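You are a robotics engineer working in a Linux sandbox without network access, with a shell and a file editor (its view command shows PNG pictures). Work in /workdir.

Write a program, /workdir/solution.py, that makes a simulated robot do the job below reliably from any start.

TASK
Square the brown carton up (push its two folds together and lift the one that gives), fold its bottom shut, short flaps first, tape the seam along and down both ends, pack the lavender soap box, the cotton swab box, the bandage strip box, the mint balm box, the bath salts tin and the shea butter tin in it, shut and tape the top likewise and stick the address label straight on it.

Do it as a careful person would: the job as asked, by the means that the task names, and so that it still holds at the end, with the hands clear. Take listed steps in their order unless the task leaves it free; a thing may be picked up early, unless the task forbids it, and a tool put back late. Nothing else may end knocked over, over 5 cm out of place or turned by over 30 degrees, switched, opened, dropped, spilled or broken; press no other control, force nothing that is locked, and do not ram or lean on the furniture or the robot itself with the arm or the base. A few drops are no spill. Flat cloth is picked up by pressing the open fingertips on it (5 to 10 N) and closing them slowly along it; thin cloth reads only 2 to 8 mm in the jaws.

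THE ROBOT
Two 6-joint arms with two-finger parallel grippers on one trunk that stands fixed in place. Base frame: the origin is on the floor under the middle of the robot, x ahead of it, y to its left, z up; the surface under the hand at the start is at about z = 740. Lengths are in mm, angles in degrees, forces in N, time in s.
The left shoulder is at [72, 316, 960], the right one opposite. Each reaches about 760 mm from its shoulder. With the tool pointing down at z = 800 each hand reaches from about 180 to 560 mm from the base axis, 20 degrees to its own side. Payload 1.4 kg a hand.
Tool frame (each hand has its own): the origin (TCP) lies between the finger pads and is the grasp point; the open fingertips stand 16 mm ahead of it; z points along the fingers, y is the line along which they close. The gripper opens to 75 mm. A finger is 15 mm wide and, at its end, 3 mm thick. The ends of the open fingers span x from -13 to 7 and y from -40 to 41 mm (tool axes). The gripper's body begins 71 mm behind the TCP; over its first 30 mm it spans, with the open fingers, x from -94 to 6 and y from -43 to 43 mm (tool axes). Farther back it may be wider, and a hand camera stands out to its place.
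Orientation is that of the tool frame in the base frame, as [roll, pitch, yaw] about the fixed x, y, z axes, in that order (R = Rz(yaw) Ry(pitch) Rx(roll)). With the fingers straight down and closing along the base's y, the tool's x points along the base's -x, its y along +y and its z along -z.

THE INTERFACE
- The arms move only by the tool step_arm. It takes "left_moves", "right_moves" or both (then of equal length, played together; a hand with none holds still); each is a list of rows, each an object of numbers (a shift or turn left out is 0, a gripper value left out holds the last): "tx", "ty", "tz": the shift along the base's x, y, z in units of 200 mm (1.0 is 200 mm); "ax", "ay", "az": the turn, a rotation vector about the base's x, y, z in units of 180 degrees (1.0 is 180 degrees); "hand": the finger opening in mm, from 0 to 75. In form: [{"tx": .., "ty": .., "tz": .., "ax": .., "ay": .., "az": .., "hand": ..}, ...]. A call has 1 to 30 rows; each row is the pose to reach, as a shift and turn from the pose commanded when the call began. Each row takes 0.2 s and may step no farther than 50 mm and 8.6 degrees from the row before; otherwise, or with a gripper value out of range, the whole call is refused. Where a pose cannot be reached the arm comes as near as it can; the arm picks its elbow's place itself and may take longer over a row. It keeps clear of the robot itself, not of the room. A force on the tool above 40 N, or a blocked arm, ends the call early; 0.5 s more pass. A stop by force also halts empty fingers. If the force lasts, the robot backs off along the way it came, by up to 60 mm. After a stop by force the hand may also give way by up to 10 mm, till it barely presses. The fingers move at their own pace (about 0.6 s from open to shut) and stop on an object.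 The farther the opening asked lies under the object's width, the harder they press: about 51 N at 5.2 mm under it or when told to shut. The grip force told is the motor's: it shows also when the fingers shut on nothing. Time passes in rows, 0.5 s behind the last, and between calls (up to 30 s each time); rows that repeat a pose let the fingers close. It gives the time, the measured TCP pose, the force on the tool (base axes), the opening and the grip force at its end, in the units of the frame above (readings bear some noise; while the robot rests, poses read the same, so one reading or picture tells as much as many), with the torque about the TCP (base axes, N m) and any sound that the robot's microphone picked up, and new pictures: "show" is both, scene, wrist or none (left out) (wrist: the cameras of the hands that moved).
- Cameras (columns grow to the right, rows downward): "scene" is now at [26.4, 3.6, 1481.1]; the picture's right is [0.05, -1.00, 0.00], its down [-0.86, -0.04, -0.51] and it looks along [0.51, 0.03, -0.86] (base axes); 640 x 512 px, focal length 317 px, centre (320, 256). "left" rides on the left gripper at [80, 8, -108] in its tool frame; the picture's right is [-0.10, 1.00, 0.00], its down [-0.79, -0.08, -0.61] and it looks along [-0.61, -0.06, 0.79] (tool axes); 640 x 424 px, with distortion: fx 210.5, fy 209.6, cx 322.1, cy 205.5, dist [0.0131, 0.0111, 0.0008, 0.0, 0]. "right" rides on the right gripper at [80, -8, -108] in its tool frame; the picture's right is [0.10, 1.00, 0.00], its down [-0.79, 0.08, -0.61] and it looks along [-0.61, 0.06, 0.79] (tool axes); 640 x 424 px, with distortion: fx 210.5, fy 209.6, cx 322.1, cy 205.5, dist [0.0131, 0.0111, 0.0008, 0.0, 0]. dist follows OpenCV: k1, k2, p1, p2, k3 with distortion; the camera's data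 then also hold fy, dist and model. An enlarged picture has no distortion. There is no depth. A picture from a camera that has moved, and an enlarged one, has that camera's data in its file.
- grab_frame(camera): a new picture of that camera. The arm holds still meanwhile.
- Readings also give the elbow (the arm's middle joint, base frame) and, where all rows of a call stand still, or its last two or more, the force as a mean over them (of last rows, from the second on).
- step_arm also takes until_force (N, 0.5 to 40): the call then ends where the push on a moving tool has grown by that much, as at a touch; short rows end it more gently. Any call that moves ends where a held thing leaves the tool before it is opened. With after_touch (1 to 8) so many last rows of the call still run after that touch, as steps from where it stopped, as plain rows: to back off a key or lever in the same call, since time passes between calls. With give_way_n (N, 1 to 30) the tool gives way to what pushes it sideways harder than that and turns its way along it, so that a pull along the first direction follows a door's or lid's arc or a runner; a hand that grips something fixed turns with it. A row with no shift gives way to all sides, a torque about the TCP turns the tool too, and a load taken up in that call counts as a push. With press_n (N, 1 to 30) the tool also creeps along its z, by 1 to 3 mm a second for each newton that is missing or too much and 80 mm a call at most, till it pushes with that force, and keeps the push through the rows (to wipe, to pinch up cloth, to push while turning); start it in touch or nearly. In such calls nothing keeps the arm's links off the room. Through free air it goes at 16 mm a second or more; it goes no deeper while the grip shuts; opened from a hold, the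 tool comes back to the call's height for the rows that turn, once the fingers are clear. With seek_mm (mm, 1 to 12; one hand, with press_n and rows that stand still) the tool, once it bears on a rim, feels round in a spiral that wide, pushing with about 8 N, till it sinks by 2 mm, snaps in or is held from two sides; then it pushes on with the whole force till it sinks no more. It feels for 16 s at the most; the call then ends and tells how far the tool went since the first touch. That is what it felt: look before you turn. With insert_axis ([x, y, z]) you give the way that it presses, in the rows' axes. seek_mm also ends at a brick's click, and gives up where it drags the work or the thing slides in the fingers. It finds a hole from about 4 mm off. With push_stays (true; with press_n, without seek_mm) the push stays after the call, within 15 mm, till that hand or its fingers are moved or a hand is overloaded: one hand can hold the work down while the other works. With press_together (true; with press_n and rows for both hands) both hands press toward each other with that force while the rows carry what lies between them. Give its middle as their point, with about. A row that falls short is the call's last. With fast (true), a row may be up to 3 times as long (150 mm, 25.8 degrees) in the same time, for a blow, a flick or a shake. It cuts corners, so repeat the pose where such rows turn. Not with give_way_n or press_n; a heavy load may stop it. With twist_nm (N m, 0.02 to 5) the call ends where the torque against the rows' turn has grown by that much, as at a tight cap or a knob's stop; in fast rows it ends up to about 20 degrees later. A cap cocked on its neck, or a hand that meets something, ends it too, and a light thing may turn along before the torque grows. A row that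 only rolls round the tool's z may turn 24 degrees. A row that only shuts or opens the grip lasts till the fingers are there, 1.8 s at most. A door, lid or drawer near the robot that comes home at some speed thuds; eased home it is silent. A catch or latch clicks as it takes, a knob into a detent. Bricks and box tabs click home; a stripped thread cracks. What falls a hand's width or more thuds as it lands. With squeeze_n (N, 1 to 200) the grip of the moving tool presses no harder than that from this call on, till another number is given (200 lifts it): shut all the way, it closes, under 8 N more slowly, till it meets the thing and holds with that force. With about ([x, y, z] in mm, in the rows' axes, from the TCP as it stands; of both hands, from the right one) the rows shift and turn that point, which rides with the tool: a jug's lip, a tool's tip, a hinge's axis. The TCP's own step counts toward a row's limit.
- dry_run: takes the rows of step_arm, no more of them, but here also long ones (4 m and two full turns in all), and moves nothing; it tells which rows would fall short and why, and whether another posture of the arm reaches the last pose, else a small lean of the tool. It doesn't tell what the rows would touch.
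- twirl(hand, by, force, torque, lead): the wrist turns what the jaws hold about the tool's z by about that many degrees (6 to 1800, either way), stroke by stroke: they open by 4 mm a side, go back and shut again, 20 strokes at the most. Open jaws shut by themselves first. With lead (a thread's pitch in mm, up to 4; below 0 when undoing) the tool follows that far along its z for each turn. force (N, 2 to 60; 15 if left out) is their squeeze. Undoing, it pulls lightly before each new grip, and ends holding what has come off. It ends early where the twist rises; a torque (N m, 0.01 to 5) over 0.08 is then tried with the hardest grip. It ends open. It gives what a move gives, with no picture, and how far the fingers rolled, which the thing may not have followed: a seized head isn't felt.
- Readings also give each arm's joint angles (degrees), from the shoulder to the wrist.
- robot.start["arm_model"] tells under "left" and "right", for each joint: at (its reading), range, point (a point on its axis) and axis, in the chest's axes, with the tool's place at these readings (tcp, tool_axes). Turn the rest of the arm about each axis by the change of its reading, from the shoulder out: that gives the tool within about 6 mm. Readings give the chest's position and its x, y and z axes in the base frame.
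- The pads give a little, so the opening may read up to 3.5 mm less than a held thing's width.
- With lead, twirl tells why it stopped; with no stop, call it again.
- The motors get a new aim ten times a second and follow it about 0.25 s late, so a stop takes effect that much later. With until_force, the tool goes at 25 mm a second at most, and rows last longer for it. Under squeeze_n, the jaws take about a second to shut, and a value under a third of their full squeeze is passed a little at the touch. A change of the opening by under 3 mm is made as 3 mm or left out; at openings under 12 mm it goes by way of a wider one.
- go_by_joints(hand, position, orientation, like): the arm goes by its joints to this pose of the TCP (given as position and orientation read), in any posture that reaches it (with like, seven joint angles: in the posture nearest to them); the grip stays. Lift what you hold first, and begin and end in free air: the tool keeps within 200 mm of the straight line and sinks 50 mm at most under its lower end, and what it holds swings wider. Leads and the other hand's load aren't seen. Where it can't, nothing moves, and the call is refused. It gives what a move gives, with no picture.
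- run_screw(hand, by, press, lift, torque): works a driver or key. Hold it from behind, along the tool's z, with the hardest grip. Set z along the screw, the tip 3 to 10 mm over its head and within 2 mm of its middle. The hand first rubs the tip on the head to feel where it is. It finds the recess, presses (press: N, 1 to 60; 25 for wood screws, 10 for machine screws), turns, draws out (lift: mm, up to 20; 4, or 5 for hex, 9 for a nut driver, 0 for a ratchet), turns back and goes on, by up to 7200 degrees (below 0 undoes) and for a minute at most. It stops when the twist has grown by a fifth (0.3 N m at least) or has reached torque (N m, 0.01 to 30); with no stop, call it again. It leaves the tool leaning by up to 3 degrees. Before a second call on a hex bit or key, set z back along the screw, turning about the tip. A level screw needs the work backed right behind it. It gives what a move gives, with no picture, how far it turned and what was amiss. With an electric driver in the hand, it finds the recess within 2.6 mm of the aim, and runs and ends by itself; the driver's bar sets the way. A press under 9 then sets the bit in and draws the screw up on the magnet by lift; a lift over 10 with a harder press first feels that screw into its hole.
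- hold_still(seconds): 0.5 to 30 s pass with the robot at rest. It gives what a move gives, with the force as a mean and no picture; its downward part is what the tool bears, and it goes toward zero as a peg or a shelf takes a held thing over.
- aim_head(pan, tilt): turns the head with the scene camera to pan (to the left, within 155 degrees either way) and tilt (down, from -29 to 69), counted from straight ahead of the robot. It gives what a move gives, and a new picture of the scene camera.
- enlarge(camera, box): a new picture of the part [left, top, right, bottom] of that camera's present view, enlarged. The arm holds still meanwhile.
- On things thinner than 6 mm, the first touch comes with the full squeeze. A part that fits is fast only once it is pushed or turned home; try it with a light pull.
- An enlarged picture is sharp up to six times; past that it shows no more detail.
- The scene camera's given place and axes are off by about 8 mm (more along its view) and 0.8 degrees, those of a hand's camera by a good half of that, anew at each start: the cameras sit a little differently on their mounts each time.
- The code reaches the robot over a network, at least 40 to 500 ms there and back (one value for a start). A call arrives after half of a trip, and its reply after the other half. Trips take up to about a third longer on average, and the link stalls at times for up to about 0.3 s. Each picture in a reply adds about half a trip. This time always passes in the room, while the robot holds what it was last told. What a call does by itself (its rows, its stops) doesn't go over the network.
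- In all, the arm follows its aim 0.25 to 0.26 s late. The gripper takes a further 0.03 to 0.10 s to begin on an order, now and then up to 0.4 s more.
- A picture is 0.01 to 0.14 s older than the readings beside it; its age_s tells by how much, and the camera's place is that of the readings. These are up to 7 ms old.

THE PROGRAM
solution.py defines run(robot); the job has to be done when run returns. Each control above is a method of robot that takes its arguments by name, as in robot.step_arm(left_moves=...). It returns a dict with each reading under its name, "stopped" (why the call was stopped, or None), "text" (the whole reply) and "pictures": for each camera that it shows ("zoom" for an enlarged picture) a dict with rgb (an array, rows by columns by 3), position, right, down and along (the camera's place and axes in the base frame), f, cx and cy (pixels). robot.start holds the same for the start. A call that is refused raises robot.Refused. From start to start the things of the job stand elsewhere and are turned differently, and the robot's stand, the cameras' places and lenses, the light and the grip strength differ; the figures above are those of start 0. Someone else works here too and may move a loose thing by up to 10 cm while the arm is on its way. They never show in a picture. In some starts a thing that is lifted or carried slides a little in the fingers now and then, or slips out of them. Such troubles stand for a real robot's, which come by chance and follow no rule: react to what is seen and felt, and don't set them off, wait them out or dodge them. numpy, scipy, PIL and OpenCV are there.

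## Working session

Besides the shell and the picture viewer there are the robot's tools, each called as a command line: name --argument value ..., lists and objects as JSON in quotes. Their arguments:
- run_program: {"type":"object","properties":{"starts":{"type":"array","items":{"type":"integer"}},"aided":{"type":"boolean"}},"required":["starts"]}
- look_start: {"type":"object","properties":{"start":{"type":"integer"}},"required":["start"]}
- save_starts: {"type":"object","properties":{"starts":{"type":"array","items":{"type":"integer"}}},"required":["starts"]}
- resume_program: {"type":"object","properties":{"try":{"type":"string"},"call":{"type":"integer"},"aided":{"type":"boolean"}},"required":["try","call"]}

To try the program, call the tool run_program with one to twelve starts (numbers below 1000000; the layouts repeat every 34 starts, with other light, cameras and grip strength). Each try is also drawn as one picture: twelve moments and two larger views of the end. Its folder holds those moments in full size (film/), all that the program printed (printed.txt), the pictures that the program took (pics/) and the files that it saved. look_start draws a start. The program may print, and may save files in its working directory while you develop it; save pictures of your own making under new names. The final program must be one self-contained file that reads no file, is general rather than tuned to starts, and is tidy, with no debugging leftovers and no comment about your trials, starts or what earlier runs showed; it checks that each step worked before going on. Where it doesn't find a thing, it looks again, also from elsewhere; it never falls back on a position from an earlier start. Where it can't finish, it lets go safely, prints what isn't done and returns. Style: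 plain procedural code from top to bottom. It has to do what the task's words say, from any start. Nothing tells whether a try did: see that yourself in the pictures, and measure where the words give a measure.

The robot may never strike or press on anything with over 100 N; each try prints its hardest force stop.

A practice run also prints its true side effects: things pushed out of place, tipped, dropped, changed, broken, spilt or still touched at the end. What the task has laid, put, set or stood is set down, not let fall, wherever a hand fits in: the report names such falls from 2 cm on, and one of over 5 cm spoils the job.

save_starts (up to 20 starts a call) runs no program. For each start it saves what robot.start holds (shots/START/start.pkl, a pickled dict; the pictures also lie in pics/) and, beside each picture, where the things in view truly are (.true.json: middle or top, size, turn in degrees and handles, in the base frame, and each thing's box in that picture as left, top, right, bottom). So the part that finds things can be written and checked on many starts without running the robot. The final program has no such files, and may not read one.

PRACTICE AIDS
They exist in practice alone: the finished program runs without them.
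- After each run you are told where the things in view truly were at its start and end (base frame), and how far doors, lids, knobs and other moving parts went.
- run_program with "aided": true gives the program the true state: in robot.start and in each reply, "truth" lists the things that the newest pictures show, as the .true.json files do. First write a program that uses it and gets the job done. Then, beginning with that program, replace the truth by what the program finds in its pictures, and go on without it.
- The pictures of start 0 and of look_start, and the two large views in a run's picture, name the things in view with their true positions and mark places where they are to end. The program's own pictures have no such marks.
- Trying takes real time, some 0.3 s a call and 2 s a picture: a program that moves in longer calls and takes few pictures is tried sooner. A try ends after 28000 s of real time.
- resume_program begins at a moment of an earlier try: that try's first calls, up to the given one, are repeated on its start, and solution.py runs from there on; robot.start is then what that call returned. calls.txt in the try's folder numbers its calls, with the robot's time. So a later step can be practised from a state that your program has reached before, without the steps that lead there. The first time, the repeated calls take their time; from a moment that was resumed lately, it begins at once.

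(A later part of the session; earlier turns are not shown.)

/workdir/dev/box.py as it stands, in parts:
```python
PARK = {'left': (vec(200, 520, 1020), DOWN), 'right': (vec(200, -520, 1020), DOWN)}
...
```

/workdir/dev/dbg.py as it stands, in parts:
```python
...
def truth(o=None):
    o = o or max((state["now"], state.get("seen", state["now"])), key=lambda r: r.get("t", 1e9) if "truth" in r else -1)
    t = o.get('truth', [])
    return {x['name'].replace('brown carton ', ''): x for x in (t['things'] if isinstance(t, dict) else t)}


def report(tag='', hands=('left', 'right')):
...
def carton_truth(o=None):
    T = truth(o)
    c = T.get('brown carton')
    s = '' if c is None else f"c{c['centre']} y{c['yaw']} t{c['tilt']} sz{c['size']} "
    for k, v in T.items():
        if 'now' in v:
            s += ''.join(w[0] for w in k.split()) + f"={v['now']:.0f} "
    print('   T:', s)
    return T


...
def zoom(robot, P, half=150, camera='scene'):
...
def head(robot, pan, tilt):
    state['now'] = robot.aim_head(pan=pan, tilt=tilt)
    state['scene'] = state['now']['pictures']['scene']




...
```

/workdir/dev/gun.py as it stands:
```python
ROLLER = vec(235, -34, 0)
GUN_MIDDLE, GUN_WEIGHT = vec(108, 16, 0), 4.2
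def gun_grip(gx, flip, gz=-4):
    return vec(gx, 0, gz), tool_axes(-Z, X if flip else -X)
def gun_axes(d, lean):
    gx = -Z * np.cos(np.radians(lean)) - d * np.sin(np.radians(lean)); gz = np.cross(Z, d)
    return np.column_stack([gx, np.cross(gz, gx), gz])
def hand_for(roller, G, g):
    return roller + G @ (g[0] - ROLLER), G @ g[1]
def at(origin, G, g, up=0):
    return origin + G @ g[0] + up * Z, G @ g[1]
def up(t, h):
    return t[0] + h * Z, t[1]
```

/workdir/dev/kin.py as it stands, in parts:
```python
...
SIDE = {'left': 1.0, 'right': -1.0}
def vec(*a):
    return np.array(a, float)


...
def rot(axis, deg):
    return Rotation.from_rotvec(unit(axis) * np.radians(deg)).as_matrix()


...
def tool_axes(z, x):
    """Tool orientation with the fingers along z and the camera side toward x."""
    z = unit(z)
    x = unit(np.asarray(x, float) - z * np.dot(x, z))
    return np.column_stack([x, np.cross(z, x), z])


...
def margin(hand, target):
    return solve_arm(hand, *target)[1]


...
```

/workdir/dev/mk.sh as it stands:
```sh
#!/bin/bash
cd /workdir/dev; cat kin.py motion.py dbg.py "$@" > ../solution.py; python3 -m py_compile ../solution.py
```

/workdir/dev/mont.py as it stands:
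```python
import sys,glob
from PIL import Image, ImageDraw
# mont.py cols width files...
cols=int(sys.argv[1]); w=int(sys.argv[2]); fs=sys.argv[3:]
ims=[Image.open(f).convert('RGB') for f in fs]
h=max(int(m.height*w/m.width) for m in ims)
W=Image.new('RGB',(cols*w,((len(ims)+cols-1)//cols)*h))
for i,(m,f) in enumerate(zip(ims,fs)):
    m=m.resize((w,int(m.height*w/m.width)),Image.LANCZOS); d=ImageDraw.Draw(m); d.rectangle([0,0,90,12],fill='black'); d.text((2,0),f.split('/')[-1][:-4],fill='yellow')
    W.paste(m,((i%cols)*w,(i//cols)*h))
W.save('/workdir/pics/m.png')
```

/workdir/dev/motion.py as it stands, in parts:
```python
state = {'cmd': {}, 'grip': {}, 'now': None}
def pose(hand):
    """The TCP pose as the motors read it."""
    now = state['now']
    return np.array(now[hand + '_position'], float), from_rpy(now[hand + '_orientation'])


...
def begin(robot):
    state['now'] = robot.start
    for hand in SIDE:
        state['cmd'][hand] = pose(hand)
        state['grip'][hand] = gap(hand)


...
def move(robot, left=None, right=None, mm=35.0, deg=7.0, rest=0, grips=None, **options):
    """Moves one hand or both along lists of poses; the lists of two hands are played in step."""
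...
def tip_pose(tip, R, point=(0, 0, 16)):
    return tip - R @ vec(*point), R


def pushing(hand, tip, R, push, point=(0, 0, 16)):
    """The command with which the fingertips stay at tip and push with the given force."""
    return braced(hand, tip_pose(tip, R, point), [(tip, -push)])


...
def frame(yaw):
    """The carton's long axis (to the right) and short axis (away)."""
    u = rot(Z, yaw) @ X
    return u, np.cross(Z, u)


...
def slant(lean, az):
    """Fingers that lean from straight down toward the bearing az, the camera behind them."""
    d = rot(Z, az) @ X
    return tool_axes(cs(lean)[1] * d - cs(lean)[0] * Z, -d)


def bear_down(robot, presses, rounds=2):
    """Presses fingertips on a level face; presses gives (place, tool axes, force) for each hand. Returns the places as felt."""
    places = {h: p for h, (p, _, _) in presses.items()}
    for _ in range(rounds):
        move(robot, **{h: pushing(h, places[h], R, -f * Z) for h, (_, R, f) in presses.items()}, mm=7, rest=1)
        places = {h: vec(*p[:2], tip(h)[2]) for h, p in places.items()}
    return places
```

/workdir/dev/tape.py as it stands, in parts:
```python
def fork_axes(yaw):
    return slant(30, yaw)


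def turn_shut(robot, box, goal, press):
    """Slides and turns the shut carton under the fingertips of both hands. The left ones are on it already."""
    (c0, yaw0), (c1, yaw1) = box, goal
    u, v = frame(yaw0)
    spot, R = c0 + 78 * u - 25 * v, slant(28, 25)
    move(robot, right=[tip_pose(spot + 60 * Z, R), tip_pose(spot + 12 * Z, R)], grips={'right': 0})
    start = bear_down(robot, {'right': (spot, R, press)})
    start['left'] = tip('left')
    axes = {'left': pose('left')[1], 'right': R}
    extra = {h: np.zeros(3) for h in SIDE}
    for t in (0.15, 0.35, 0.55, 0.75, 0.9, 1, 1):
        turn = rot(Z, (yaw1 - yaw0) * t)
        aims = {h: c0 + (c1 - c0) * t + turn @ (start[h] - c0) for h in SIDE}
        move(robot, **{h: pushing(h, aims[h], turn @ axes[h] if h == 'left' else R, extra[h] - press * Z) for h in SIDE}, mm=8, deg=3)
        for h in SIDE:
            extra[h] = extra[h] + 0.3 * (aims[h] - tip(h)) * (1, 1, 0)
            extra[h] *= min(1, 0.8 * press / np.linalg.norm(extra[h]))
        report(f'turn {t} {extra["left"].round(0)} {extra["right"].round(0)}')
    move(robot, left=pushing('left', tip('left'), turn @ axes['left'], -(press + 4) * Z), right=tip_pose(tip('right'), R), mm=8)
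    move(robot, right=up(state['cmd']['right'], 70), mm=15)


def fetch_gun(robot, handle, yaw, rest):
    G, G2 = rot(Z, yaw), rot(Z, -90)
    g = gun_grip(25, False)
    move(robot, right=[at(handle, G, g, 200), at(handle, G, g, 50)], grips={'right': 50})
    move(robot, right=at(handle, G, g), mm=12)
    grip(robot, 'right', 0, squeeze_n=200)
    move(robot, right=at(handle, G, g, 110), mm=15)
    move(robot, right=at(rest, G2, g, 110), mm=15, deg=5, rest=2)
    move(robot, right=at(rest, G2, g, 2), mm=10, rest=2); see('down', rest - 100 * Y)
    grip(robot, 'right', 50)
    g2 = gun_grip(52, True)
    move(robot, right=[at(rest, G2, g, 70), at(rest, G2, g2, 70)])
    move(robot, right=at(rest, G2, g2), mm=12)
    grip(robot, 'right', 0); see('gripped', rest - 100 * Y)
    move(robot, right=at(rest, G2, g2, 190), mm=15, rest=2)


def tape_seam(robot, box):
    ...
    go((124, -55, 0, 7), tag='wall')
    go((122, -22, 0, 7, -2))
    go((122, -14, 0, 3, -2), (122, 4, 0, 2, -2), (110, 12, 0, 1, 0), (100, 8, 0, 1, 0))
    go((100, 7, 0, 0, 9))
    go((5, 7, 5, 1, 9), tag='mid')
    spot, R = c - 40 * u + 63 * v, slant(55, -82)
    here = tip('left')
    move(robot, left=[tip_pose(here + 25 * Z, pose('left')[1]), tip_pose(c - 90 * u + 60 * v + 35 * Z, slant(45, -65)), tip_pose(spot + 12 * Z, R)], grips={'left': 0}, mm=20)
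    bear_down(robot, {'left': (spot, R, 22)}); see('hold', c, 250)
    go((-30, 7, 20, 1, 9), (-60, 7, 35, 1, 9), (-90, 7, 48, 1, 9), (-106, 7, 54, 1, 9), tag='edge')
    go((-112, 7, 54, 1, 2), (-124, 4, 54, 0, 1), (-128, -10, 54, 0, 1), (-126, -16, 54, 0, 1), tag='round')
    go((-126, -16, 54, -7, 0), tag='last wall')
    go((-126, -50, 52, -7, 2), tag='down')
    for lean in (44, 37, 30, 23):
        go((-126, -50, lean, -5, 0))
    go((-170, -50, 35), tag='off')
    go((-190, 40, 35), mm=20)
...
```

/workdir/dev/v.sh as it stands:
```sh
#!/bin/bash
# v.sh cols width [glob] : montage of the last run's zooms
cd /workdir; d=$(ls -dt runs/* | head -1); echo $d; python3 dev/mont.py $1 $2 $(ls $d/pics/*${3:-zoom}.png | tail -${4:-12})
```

```bash
cd /workdir
grep -n "181.7\|181.9" runs/050_start25/calls.txt; cd dev; python3 - <<'EOF'
s=open('tape.py').read()
a=s.index('def turn_shut'); b=s.index('def fetch_gun')
s=s[:a]+'''def twist(robot, box, yaw1):
    """Turns the standing carton about its middle by pushing on two opposite walls."""
    c, yaw0 = box

    def at(hand, yaw, off, h=-26):
        u, v = frame(yaw)
        s = SIDE[hand]
        if yaw1 > yaw0:
            return tip_pose(c + s * ((83 + off) * v - 88 * u) + h * Z, rot(u, -22 * s) @ tool_axes(-Z, -u))
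        return tip_pose(c + s * (56 * v - (118 + off) * u) + h * Z, rot(v, -18 * s) @ tool_axes(-Z, -v))
    print([[round(margin(h, at(h, a, 0))) for a in (yaw0, yaw1)] for h in SIDE])
    move(robot, **{h: [at(h, yaw0, 30, 110), at(h, yaw0, 18)] for h in SIDE}, grips={'left': 0, 'right': 0}, mm=25)
    move(robot, **{h: [at(h, a, 0) for a in np.linspace(yaw0, yaw1, 6)] for h in SIDE}, mm=7, rest=1); report('twisted')
    move(robot, **{h: [at(h, yaw1, 18), at(h, yaw1, 30, 120)] for h in SIDE}, mm=20)


def hold_flaps(robot, box):
    c, yaw = box
    spot, R = c - 78 * frame(yaw)[0], slant(30, yaw)
    move(robot, left=[tip_pose(spot + 130 * Z, R), tip_pose(spot + 60 * Z, R)], grips={'left': 58})
    move(robot, left=[pushing('left', spot + h * Z, R, -f * Z) for h, f in ((35, 0), (20, 10), (5, 18))], mm=7)
    bear_down(robot, {'left': (spot, R, 24)})


'''+s[b:]
s=s.replace('''def fork_axes(yaw):
    return slant(30, yaw)


''','')
open('tape.py','w').write(s)
EOF
cat > e17.py <<'EOF'
ROBOT = []
def see(tag, P, half=200):
    report(tag); zoom(ROBOT[0], P, half); carton_truth()
def where(z=914):
    c = truth()['brown carton']; u, v = frame(c['yaw']); return vec(*c['centre'][:2], z) + 77 * v, c['yaw']
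def run(robot):
    begin(robot); ROBOT.append(robot)
    head(robot, 0, 58)
    state['now'] = robot.hold_still(seconds=5)
    move(robot, right=up(state['cmd']['right'], 100), left=up(state['cmd']['left'], 100), mm=15)
    see('free', vec(425, -30, 900)); print(where())
    twist(robot, where(), -37)
    move(robot, left=PARK['left'])
    fetch_gun(robot, vec(310, -389, 778), 0, vec(288, -335, 778))
    see('gun', vec(425, -30, 900)); print(where())
    hold_flaps(robot, where())
    see('held', vec(425, -30, 900)); print(where())
    tape_seam(robot, where())
EOF
./mk.sh box.py gun.py tape.py e17.py
```

```text
98:98 181.7 s step_arm
```

```bash
cd /workdir/dev; python3 - <<'EOF'
s=open('tape.py').read()
s=s.replace("def twist(robot, box, yaw1):","def twist(robot, box, goal):").replace("    c, yaw0 = box\n\n    def at(hand, yaw, off, h=-26):\n        u, v = frame(yaw)\n","    (c0, yaw0), (c1, yaw1) = box, goal\n\n    def at(hand, t, off, h=-26):\n        c, (u, v) = c0 + (c1 - c0) * t, frame(yaw0 + (yaw1 - yaw0) * t)\n")
s=s.replace("for a in (yaw0, yaw1)]","for a in (0, 1)]").replace("at(h, yaw0,","at(h, 0,").replace("at(h, yaw1,","at(h, 1,").replace("np.linspace(yaw0, yaw1, 6)","np.linspace(0, 1, 6)")
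open('tape.py','w').write(s)
s=open('e17.py').read()
s=s.replace("twist(robot, where(), -37)","twist(robot, where(), (where()[0] - 30 * frame(-37)[1], -37))")
open('e17.py','w').write(s)
EOF
./mk.sh box.py gun.py tape.py e17.py
```

```text
(no output)
```

resume_program --try "050_start25" --call 98 --aided true

```text
start 25: the program ran to its end; ended at 303 s after 58 calls; force stops 3, the hardest at 49 N; side effects: care carton back bottom is still touched; picture: runs/052_start25/film.png
truly, at the start (base frame, mm): brown carton middle [318.0, -38.0, 742.0], turned -85.0 degrees; lavender soap box middle [360.0, 359.0, 763.0], turned 5.0 degrees; brown carton inside top [276.0, -41.0, 818.0], turned -85.0 degrees; cotton swab box middle [470.0, 369.0, 764.0], turned 5.0 degrees; bandage strip box middle [368.0, 275.0, 762.0], turned 5.0 degrees; mint balm box middle [477.0, 285.0, 766.0], turned 5.0 degrees; bath salts tin middle [375.0, 195.0, 773.0], turned 5.0 degrees; shea butter tin middle [485.0, 205.0, 766.0], turned 5.0 degrees; address label middle [430.0, -498.0, 824.0], turned -90.0 degrees; toiletries work board middle [423.0, 275.0, 744.0], turned 5.0 degrees; brown carton front bottom flap middle [232.0, -45.0, 742.0], turned to 0.0 degrees (shut 90.0, open 0.0); brown carton left bottom flap middle [233.0, -10.0, 748.0], turned to 0.0 degrees (shut 90.0, open 0.0); brown carton left wall middle [315.0, -3.0, 748.0], turned to 2.0 degrees (shut 90.0, open 0.0); brown carton back bottom flap middle [244.0, -194.0, 751.0], turned to 0.0 degrees (shut 90.0, open 0.0); brown carton back wall middle [330.0, -187.0, 751.0], turned to 178.0 degrees (shut 90.0, open 0.0); brown carton front top flap middle [404.0, -31.0, 742.0],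 turned to 0.0 degrees (shut 90.0, open 0.0)
truly, at the end (base frame, mm): brown carton middle [410.0, -86.0, 864.0], turned -63.0 degrees; lavender soap box middle [360.0, 359.0, 763.0], turned 5.0 degrees; brown carton inside top [478.0, -51.0, 906.0], turned -63.0 degrees; cotton swab box middle [470.0, 369.0, 764.0], turned 5.0 degrees; bandage strip box middle [368.0, 275.0, 762.0], turned 5.0 degrees; mint balm box middle [477.0, 285.0, 766.0], turned 5.0 degrees; address label middle [430.0, -498.0, 824.0], turned -90.0 degrees; brown carton left bottom flap middle [445.0, 11.0, 908.0], turned to 90.4 degrees (shut 90.0, open 0.0); brown carton back bottom flap middle [516.0, -39.0, 912.0], turned to 90.4 degrees (shut 90.0, open 0.0); brown carton left wall middle [429.0, 46.0, 864.0], turned to 87.4 degrees (shut 90.0, open 0.0); brown carton front bottom flap middle [437.0, -72.0, 935.0], turned to 52.9 degrees (shut 90.0, open 0.0); brown carton back wall middle [550.0, -22.0, 864.0], turned to 92.6 degrees (shut 90.0, open 0.0); brown carton right bottom flap middle [515.0, -119.0, 908.0], turned to 90.1 degrees (shut 90.0, open 0.0); brown carton left top flap middle [429.0, 46.0, 781.0], turned to 0.0 degrees (shut 90.0, open 0.0); brown carton back top flap middle [549.0, -22.0, 778.0], turned to 1.1 degrees (shut 90.0, open 0.0); brown carton right wall middle [531.0, -153.0, 864.0], turned to 87.4 degrees (shut 90.0, open 0.0)
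truly, parts that move: brown carton front bottom flap turns from 90 (shut) to 0 (open) degrees: 0 at the start, -1.5 to 90.3 on the way, 52.9 at the end; brown carton left bottom flap turns from 90 (shut) to 0 (open) degrees: 0 at the start, 0 to 102.7 on the way, 90.4 at the end; brown carton left wall turns from 90 (shut) to 0 (open) degrees: 2 at the start, 2 to 92.5 on the way, 87.4 at the end; brown carton back bottom flap turns from 90 (shut) to 0 (open) degrees: 0 at the start, -4.4 to 90.4 on the way, 90.4 at the end; brown carton back wall turns from 90 (shut) to 0 (open) degrees: 178 at the start, 87.5 to 178 on the way, 92.6 at the end; brown carton front top flap turns from 90 (shut) to 0 (open) degrees: 0 at the start, -0.5 to 0.6 on the way, 0.6 at the end; brown carton right bottom flap turns from 90 (shut) to 0 (open) degrees: 74.8 at the start, 74.8 to 106.7 on the way, 90.1 at the end; brown carton right wall turns from 90 (shut) to 0 (open) degrees: 87.4 at the start, 87.4 to 90.2 on the way, 87.4 at the end
6. -42.  49.] a[-13. -13.  -5.] F[-0. -2. 33.] g0 | r p[ 473.  -80. 1078.] e[2. 1. 3.] a[ 0. -0.  0.] F[ 1. -1. -1.] g0
   T: c[410.0, -86.0, 864.0] y-63.0 t90 sz[220.0, 96.0, 4.0] lbf=90 bbf=90 lw=87 fbf=53 bw=93 rbf=90 ltf=0 
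   roller (-106, 7, 54, 1, 9) [-126.   -6.  -21.   48.] None None
[283.2] edge | l p[475.  12. 919.] e[ 37. -42.  49.] a[-13. -13.  -5.] F[-0. -0. 32.] g0 | r p[ 286.   90. 1034.] e[1. 2. 1.] a[-0.  0. -0.] F[-1. -2.  0.] g0
   T: c[410.0, -86.0, 864.0] y-63.0 t90 sz[220.0, 96.0, 4.0] lbf=90 bbf=90 lw=87 fbf=53 bw=93 rbf=90 ltf=0 btf=1 
   roller (-126, -16, 54, 0, 1) [-128.    9.   -2.   54.] None None
[286.0] round | l p[476.  12. 919.] e[ 37. -42.  49.] a[-13. -13.  -6.] F[-0. -0. 32.] g0 | r p[ 277.  102. 1043.] e[1. 2. 1.] a[-0.  0.  0.] F[-0. -1.  1.] g0
   T: c[410.0, -86.0, 864.0] y-63.0 t90 sz[220.0, 96.0, 4.0] lbf=90 bbf=90 lw=87 fbf=53 bw=93 rbf=90 ltf=0 
   roller (-126, -16, 54, -7, 0) [-88. -13.  13.  61.] None None
[287.9] last wall | l p[476.  12. 919.] e[ 37. -42.  49.] a[-13. -13.  -6.] F[-0. -1. 34.] g0 | r p[ 292.   82. 1042.] e[-1.  2.  2.] a[0. 0. 0.] F[ 0.  0. -2.] g0
   T: c[410.0, -86.0, 864.0] y-63.0 t90 sz[220.0, 96.0, 4.0] lbf=90 bbf=90 lw=87 fbf=53 bw=93 rbf=90 ltf=0 
   roller (-126, -50, 52, -7, 2) [-86. -17. -29.  59.] None None
[290.1] down | l p[476.  12. 919.] e[ 37. -42.  49.] a[-13. -14.  -5.] F[-0.  0. 32.] g0 | r p[ 297.   78. 1004.] e[2. 2. 1.] a[-1. -0. -0.] F[-1. -0.  2.] g0
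   T: c[410.0, -86.0, 864.0] y-63.0 t90 sz[220.0, 96.0, 4.0] lbf=90 bbf=90 lw=87 fbf=53 bw=93 rbf=90 ltf=0 
   roller (-126, -50, 44, -5, 0) [-91.  -4. -24.  50.] None None
   roller (-126, -50, 37, -5, 0) [-88.   0. -23.  43.] None None
   roller (-126, -50, 30, -5, 0) [-85.   4. -22.  37.] None None
   roller (-126, -50, 23, -5, 0) [-83.   8. -22.  30.] None None
   roller (-170, -50, 35) [-171.   13.  -32.   35.] None None
[300.1] off | l p[476.  12. 919.] e[ 37. -42.  49.] a[-13. -14.  -6.] F[-1. -1. 32.] g0 | r p[ 281.   98. 1045.] e[ 1.  1. -0.] a[-0.  0.  0.] F[-0. -3. -0.] g0
   T: c[410.0, -86.0, 864.0] y-63.0 t90 sz[220.0, 96.0, 4.0] lbf=90 bbf=90 lw=87 fbf=53 bw=93 rbf=90 ltf=0 
   roller (-190, 40, 35) [-192.   15.   58.   35.] None None
[302.2] done | l p[476.  12. 919.] e[ 37. -42.  49.] a[-13. -14.  -6.] F[-2. -0. 32.] g0 | r p[ 267.  112. 1135.] e[1. 3. 0.] a[0. 0. 0.] F[ 1.  0. -2.] g0
   T: c[410.0, -86.0, 864.0] y-63.0 t90 sz[220.0, 96.0, 4.0] lbf=90 bbf=90 lw=87 fbf=53 bw=93 rbf=90 ltf=0 btf=1 rw=87
```

```bash
cd /workdir; dev/v.sh 4 480 zoom 12; head -22 $(ls -dt runs/* | head -1)/printed.txt | cut -c1-200
```

```text
runs/052_start25
[190.7] free | l p[ 411.   71. 1047.] e[-1. -0. -2.] a[ 0.  0. -0.] F[ 1. -0. -2.] g12 | r p[ 462.  -36. 1018.] e[  1.  -3. -17.] a[-2. -0.  0.] F[-1.  0. -2.] g44
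   T: c[408.0, -89.0, 864.0] y-59.0 t90 sz[220.0, 96.0, 4.0] fbf=53 bbf=52 lbf=89 rbf=89 lw=88 bw=92 rw=88 ftf=0 
(array([474.00188215, -49.34206823, 914.        ]), -59.0)
[[-54, -12], [48, 41]]
[198.2] twisted | l p[440.  52. 903.] e[ 1.  2. -0.] a[ 0. -1.  0.] F[-3.  2.  0.] g0 | r p[ 474. -201.  890.] e[  1.  -3. -13.] a[-1. -1. -1.] F[-3.  1. -0.] g0
[220.9] down | l p[ 201.  519. 1019.] e[ 1. -1. -1.] a[ 0. -0.  1.] F[-0. -1. -1.] g0 | r p[ 285. -360.  767.] e[-3. -0. -9.] a[-1.  2.  0.] F[-5. 12. 25.] g22
   T: c[400.0, -124.0, 864.0] y-42.0 t90 sz[220.0, 96.0, 4.0] ftf=0 rtf=-0 fbf=52 rw=87 rbf=89 ltf=0 
[231.6] gripped | l p[ 201.  519. 1019.] e[ 1. -1. -1.] a[ 0. -0.  1.] F[-0. -0. -0.] g0 | r p[ 291. -388.  812.] e[2. 1. 1.] a[-0. -0.  0.] F[ 1.  1. -1.] g0
   T: c[400.0, -124.0, 864.0] y-42.0 t90 sz[220.0, 96.0, 4.0] ftf=0 fbf=52 rtf=-0 rw=87 rbf=89 lbf=89 
[235.2] gun | l p[ 201.  519. 1019.] e[ 1. -1. -1.] a[ 0. -0.  1.] F[-0.  1. -0.] g0 | r p[ 289. -386.  965.] e[1. 1. 1.] a[-0. -0.  0.] F[ 0. -1. -1.] g0
   T: c[400.0, -124.0, 864.0] y-42.0 t90 sz[220.0, 96.0, 4.0] fbf=52 ftf=0 rbf=89 rw=87 
(array([451.52305669, -66.77784844, 914.        ]), -42.0)
[246.0] held | l p[393. -11. 936.] e[0. 0. 0.] a[0. 0. 0.] F[-4.  2. 13.] g58 | r p[ 290. -386.  965.] e[2. 1. 1.] a[-0. -0.  0.] F[-2.  1. -2.] g0 STOP stopped in row 2 (left hand): the force on the 
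   T: c[405.0, -127.0, 864.0] y-42.0 t90 sz[220.0, 96.0, 4.0] lbf=90 lw=87 fbf=90 bbf=90 bw=93 ltf=0 rbf=90 
(array([456.52305669, -69.77784844, 914.        ]), -42.0)
   roller (150, -55, 0) [164.  12. -37.   3.] None None
   roller (126, -55, 0) [138.  10. -41.   3.] None None
   roller (124, -55, 0, 7) [ 72.  -4. -46.  -8.] None None
[257.4] wall | l p[393. -11. 936.] e[ 0. -0.  0.] a[0. 0. 0.] F[-3.  2. 13.] g58 | r p[ 559. -152. 1036.] e[ 3. -1.  3.] a[-0. -1. -0.] F[ 1. -0. -0.] g0
   T: c[405.0, -127.0, 864.0] y-42.0 t90 sz[220.0, 96.0, 4.0] lbf=90 lw=87 fbf=90 bbf=90 rbf=90 bw=93 ltf=0 rw=87 btf=2 
   roller (122, -22, 0, 7, -2) [ 70.  -1. -10.  -8.] None None
   roller (100, 8, 0, 1, 0) [102.  10.  23.   1.] None None
```

View /workdir/pics/m.png

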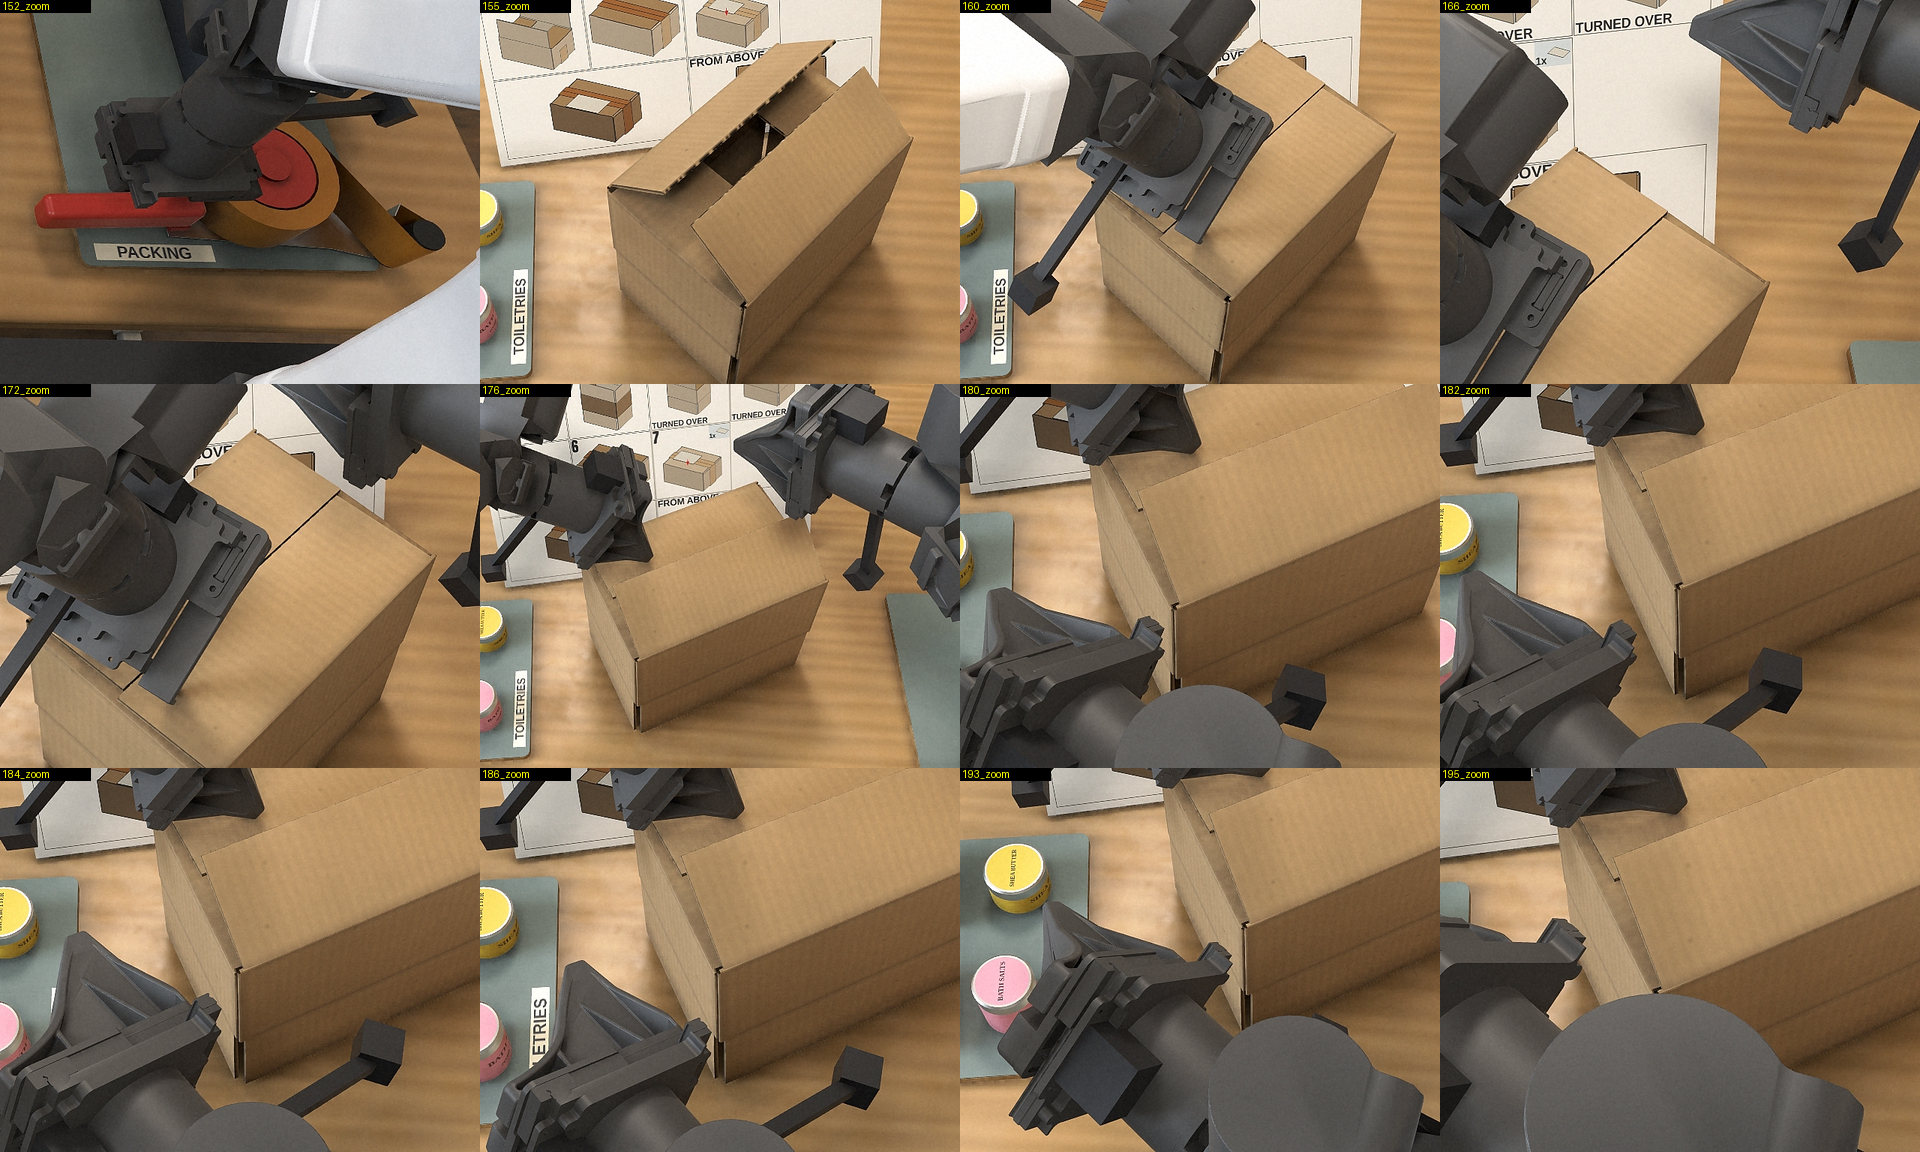

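```bash
cd /workdir/dev; python3 - <<'EOF'
s=open('tape.py').read()
s=s.replace('''        if yaw1 > yaw0:
            return tip_pose(c + s * ((83 + off) * v - 88 * u) + h * Z, rot(u, -22 * s) @ tool_axes(-Z, -u))
''','''        if yaw1 > yaw0:
            R = tool_axes(-Z, -v) if hand == 'left' else rot(u, 22) @ tool_axes(-Z, -u)
            return tip_pose(c + s * ((84 + off) * v - 88 * u) + h * Z, R)
''')
s=s.replace("(20, 10), (5, 18))]","(20, 6), (5, 12))]").replace("(spot, R, 24)})","(spot, R, 16)})")
s=s.replace("    bear_down(robot, {'left': (spot, R, 22)})","    move(robot, left=tip_pose(spot - 2 * Z, R), mm=6)\n    bear_down(robot, {'left': (spot, R, 18)})")
open('tape.py','w').write(s)
s=open('e17.py').read()
s=s.replace("    see('free'","    resync()\n    see('free'")
open('e17.py','w').write(s)
open('dbg.py','a').write('''

def resync():
    for h in SIDE: state['cmd'][h] = pose(h)
''')
s=open('dbg.py').read()
s=s.replace("""    for k, v in T.items():
        if 'now' in v:""","""    for k, v in T.items():
        if 'now' in v and ('wall' not in k or k == 'left wall'):""").replace(""" sz{c['size']} ""","""  """)
open('dbg.py','w').write(s)
EOF
./mk.sh box.py gun.py tape.py e17.py
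```

```text
(no output)
```

resume_program --try "050_start25" --call 98 --aided true

```text
start 25: the program ran to its end; ended at 307 s after 59 calls; force stops 0; side effects: cp gun is still touched; care carton is still touched; picture: runs/053_start25/film.png
truly, at the start (base frame, mm): brown carton middle [318.0, -38.0, 742.0], turned -85.0 degrees; lavender soap box middle [360.0, 359.0, 763.0], turned 5.0 degrees; brown carton inside top [276.0, -41.0, 818.0], turned -85.0 degrees; cotton swab box middle [470.0, 369.0, 764.0], turned 5.0 degrees; bandage strip box middle [368.0, 275.0, 762.0], turned 5.0 degrees; mint balm box middle [477.0, 285.0, 766.0], turned 5.0 degrees; bath salts tin middle [375.0, 195.0, 773.0], turned 5.0 degrees; shea butter tin middle [485.0, 205.0, 766.0], turned 5.0 degrees; address label middle [430.0, -498.0, 824.0], turned -90.0 degrees; toiletries work board middle [423.0, 275.0, 744.0], turned 5.0 degrees; brown carton front bottom flap middle [232.0, -45.0, 742.0], turned to 0.0 degrees (shut 90.0, open 0.0); brown carton left bottom flap middle [233.0, -10.0, 748.0], turned to 0.0 degrees (shut 90.0, open 0.0); brown carton left wall middle [315.0, -3.0, 748.0], turned to 2.0 degrees (shut 90.0, open 0.0); brown carton back bottom flap middle [244.0, -194.0, 751.0], turned to 0.0 degrees (shut 90.0, open 0.0); brown carton back wall middle [330.0, -187.0, 751.0], turned to 178.0 degrees (shut 90.0, open 0.0); brown carton front top flap middle [404.0, -31.0, 742.0], turned to 0.0 degrees (shut 90.0, open 0.0)
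truly, at the end (base frame, mm): brown carton middle [161.0, 66.0, 858.0], turned -90.0 degrees; lavender soap box middle [360.0, 361.0, 763.0], turned 5.0 degrees; cotton swab box middle [470.0, 371.0, 764.0], turned 5.0 degrees; bandage strip box middle [368.0, 277.0, 762.0], turned 5.0 degrees; mint balm box middle [477.0, 286.0, 766.0], turned 5.0 degrees; shea butter tin middle [484.0, 207.0, 766.0], turned 5.0 degrees; address label middle [430.0, -498.0, 824.0], turned -90.0 degrees; red tape gun middle [296.0, 59.0, 1065.0], turned -58.0 degrees; brown carton back top flap middle [334.0, 65.0, 822.0], turned to -0.5 degrees (shut 90.0, open 0.0); brown carton back bottom flap middle [257.0, 67.0, 963.0], turned to 52.6 degrees (shut 90.0, open 0.0); brown carton back wall middle [307.0, 66.0, 904.0], turned to 90.1 degrees (shut 90.0, open 0.0); brown carton left bottom flap middle [221.0, 141.0, 924.0], turned to 87.2 degrees (shut 90.0, open 0.0); brown carton front bottom flap middle [168.0, 67.0, 935.0], turned to 52.1 degrees (shut 90.0, open 0.0); brown carton right bottom flap middle [220.0, -7.0, 926.0], turned to 87.1 degrees (shut 90.0, open 0.0); brown carton left top flap middle [260.0, 176.0, 801.0], turned to 1.3 degrees (shut 90.0, open 0.0); brown carton left wall middle [235.0, 178.0, 879.0], turned to 89.9 degrees (shut 90.0, open 0.0)
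truly, parts that move: brown carton front bottom flap turns from 90 (shut) to 0 (open) degrees: 0 at the start, 0 to 90.3 on the way, 52.1 at the end; brown carton left bottom flap turns from 90 (shut) to 0 (open) degrees: 0 at the start, 0 to 90 on the way, 87.2 at the end; brown carton left wall turns from 90 (shut) to 0 (open) degrees: 2 at the start, 2 to 89.9 on the way, 89.9 at the end; brown carton back bottom flap turns from 90 (shut) to 0 (open) degrees: 0 at the start, 0 to 90.3 on the way, 52.6 at the end; brown carton back wall turns from 90 (shut) to 0 (open) degrees: 178 at the start, 87.6 to 178 on the way, 90.1 at the end; brown carton front top flap turns from 90 (shut) to 0 (open) degrees: 0 at the start, 0 to 0.4 on the way, 0.4 at the end; brown carton right bottom flap turns from 90 (shut) to 0 (open) degrees: 89.7 at the start, 87.1 to 90 on the way, 87.1 at the end; brown carton right wall turns from 90 (shut) to 0 (open) degrees: 87.4 at the start, 87.4 to 87.5 on the way, 87.4 at the end
e[ 6. -7. 21.] a[-3. -2.  0.] F[-5.  6. 32.] g58 | r p[ 493. -103. 1095.] e[ 28. -26.  19.] a[ -8. -12.  -7.] F[11. -7. -2.] g24
   T: c[388.0, -115.0, 876.0] y-41.0 t90  lbf=90 lw=87 fbf=90 bbf=90 ltf=0 
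[279.1] hold | l p[436.  44. 866.] e[-1. -8. 22.] a[-4.  2.  1.] F[ 0.  8. 28.] g0 | r p[ 466.  -84. 1063.] e[  1.  -7. -13.] a[-3.  3. -1.] F[ 2. -2. -3.] g22
   T: c[282.0, -14.0, 864.0] y-67.0 t90  bbf=68 btf=-1 rbf=89 lbf=89 lw=88 
   roller (-106, 7, 54, 1, 9) [-96. -30. -20.  55.] None None
[287.4] edge | l p[435.  51. 848.] e[-2. -0.  3.] a[-0.  1.  0.] F[ 0. -0.  1.] g0 | r p[ 283.   75. 1021.] e[  7. -14. -13.] a[-8. -2. -3.] F[ 3. -8. -1.] g22
   T: c[186.0, 67.0, 868.0] y-103.0 t89  bbf=53 fbf=52 btf=-1 lbf=89 rbf=89 
   roller (-126, -16, 54, 0, 1) [-100.  -12.    6.   61.] None None
[290.2] round | l p[434.  51. 847.] e[-2. -0.  3.] a[-0.  1.  0.] F[-0. -0.  2.] g0 | r p[ 274.   90. 1035.] e[  7. -11.  -7.] a[-7. -3. -3.] F[ 1. -3.  3.] g22
   T: c[186.0, 79.0, 876.0] y-103.0 t88  bbf=53 fbf=52 btf=-1 lbf=89 rbf=89 
   roller (-126, -16, 54, -7, 0) [-87. -20.   3.  61.] None None
[292.1] last wall | l p[434.  51. 847.] e[-2. -0.  3.] a[-0.  1.  0.] F[0. 1. 1.] g0 | r p[ 283.   82. 1031.] e[-0.  1. -8.] a[-2.  2.  0.] F[ 0. -0. -2.] g22
   T: c[187.0, 63.0, 863.0] y-102.0 t89  bbf=53 btf=-1 lbf=87 fbf=52 rbf=87 
   roller (-126, -50, 52, -7, 2) [-76. -23. -20.  63.] None None
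[294.3] down | l p[434.  51. 847.] e[-2. -0.  3.] a[-0.  1.  0.] F[-1.  1.  1.] g0 | r p[ 288.   76. 1002.] e[ 2. -2.  0.] a[-5. -2. -0.] F[3. 0. 2.] g22
   T: c[185.0, 63.0, 863.0] y-103.0 t88  bbf=53 lbf=87 fbf=52 btf=-1 rbf=87 
   roller (-126, -50, 44, -5, 0) [-87. -12. -29.  52.] None None
   roller (-126, -50, 37, -5, 0) [-88. -11. -33.  44.] None None
   roller (-126, -50, 30, -5, 0) [-88.  -9. -37.  36.] None None
   roller (-126, -50, 23, -5, 0) [-88.  -6. -39.  29.] None None
   roller (-170, -50, 35) [-155.    3.  -33.   38.] None None
[304.3] off | l p[434.  51. 847.] e[-2. -0.  2.] a[-0.  1.  0.] F[-0.  0.  1.] g0 | r p[ 275.   94. 1039.] e[ 3. -4. -6.] a[-4. -1. -1.] F[ 4. -3. -3.] g22
   T: c[161.0, 66.0, 858.0] y-90.0 t82  bbf=53 btf=-0 lbf=87 fbf=52 rbf=87 
   roller (-190, 40, 35) [-156.  -32.   25.   42.] None None
[306.5] done | l p[435.  52. 847.] e[-1.  0.  2.] a[-0.  1.  0.] F[-0.  0.  0.] g0 | r p[ 263.   94. 1090.] e[  7. -17. -45.] a[-13.   2.  -4.] F[  5.  -7. -15.] g22
   T: c[161.0, 66.0, 858.0] y-90.0 t72  btf=-0 bbf=53 lbf=87 fbf=52 rbf=87
```

```bash
cd /workdir; dev/v.sh 4 400 zoom 12; head -24 $(ls -dt runs/* | head -1)/printed.txt | cut -c1-200
```

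```text
runs/053_start25
[190.7] free | l p[ 411.   71. 1047.] e[0. 0. 0.] a[0. 0. 0.] F[ 1. -0. -2.] g12 | r p[ 462.  -36. 1018.] e[0. 0. 0.] a[0. 0. 0.] F[-0.  0. -1.] g44
   T: c[407.0, -88.0, 864.0] y-59.0 t90  fbf=53 bbf=52 lbf=89 rbf=89 lw=88 
(array([473.00188215, -48.34206823, 914.        ]), -59.0)
[[-15, 13], [48, 41]]
[200.3] twisted | l p[435.  50. 904.] e[-1.  2. -0.] a[0. 1. 0.] F[ 6. -3.  1.] g0 | r p[ 471. -198.  907.] e[ 0. -1.  4.] a[-0. -0.  0.] F[-4.  1. -0.] g0
[222.8] down | l p[ 200.  521. 1021.] e[0. 1. 1.] a[1. 0. 1.] F[-1. -0. -0.] g0 | r p[ 286. -357.  781.] e[-2.  3.  5.] a[1. 1. 0.] F[-2.  2.  3.] g22
   T: c[400.0, -124.0, 864.0] y-41.0 t90  ftf=0 fbf=52 rbf=89 
[233.9] gripped | l p[ 200.  521. 1021.] e[0. 1. 1.] a[1. 0. 1.] F[-0.  0.  0.] g0 | r p[ 286. -388.  777.] e[-2. -0.  3.] a[ 0.  1. -0.] F[-2.  3.  2.] g22
   T: c[400.0, -124.0, 864.0] y-41.0 t90  ftf=0 fbf=52 rbf=89 
[237.9] gun | l p[ 200.  521. 1021.] e[0. 1. 1.] a[1. 0. 1.] F[ 1. -0.  1.] g0 | r p[ 286. -383.  965.] e[-2.  4.  1.] a[1. 1. 0.] F[ 0.  0. -6.] g22
   T: c[400.0, -124.0, 864.0] y-41.0 t90  fbf=52 ftf=0 rbf=89 
(array([450.51654523, -65.88736232, 914.        ]), -41.0)
[248.1] held | l p[383.  -5. 928.] e[ 21. -17.  23.] a[-5. -6.  1.] F[-4.  2. 23.] g58 | r p[ 286. -383.  965.] e[-2.  4.  1.] a[1. 1. 0.] F[ 1. -1. -5.] g22
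   T: c[400.0, -124.0, 864.0] y-41.0 t90  lbf=90 lw=87 fbf=90 bbf=90 ltf=0 
(array([450.51654523, -65.88736232, 914.        ]), -41.0)
   roller (150, -55, 0) [151.  -1. -48.  -0.] None None
   roller (126, -55, 0) [126.  -2. -53.  -0.] None None
   roller (124, -55, 0, 7) [115.  -2. -52.  -2.] None None
[259.6] wall | l p[383.  -5. 928.] e[ 21. -17.  23.] a[-5. -6.  1.] F[-2.  2. 22.] g58 | r p[ 570. -163. 1036.] e[ 19. -17.   3.] a[-5. -6. -5.] F[ 3. -5. -4.] g22
   T: c[400.0, -124.0, 864.0] y-41.0 t90  lbf=90 lw=87 fbf=90 bbf=90 rbf=90 
   roller (122, -22, 0, 7, -2) [115.  -0. -18.  -1.] rip None
   roller (100, 8, 0, 1, 0) [109.   4.  18.   2.] None None
   roller (100, 7, 0, 0, 9) [115. -13. -11.   2.] None None
   roller (5, 7, 5, 1, 9) [ 74. -12.   4.  17.] None None
```

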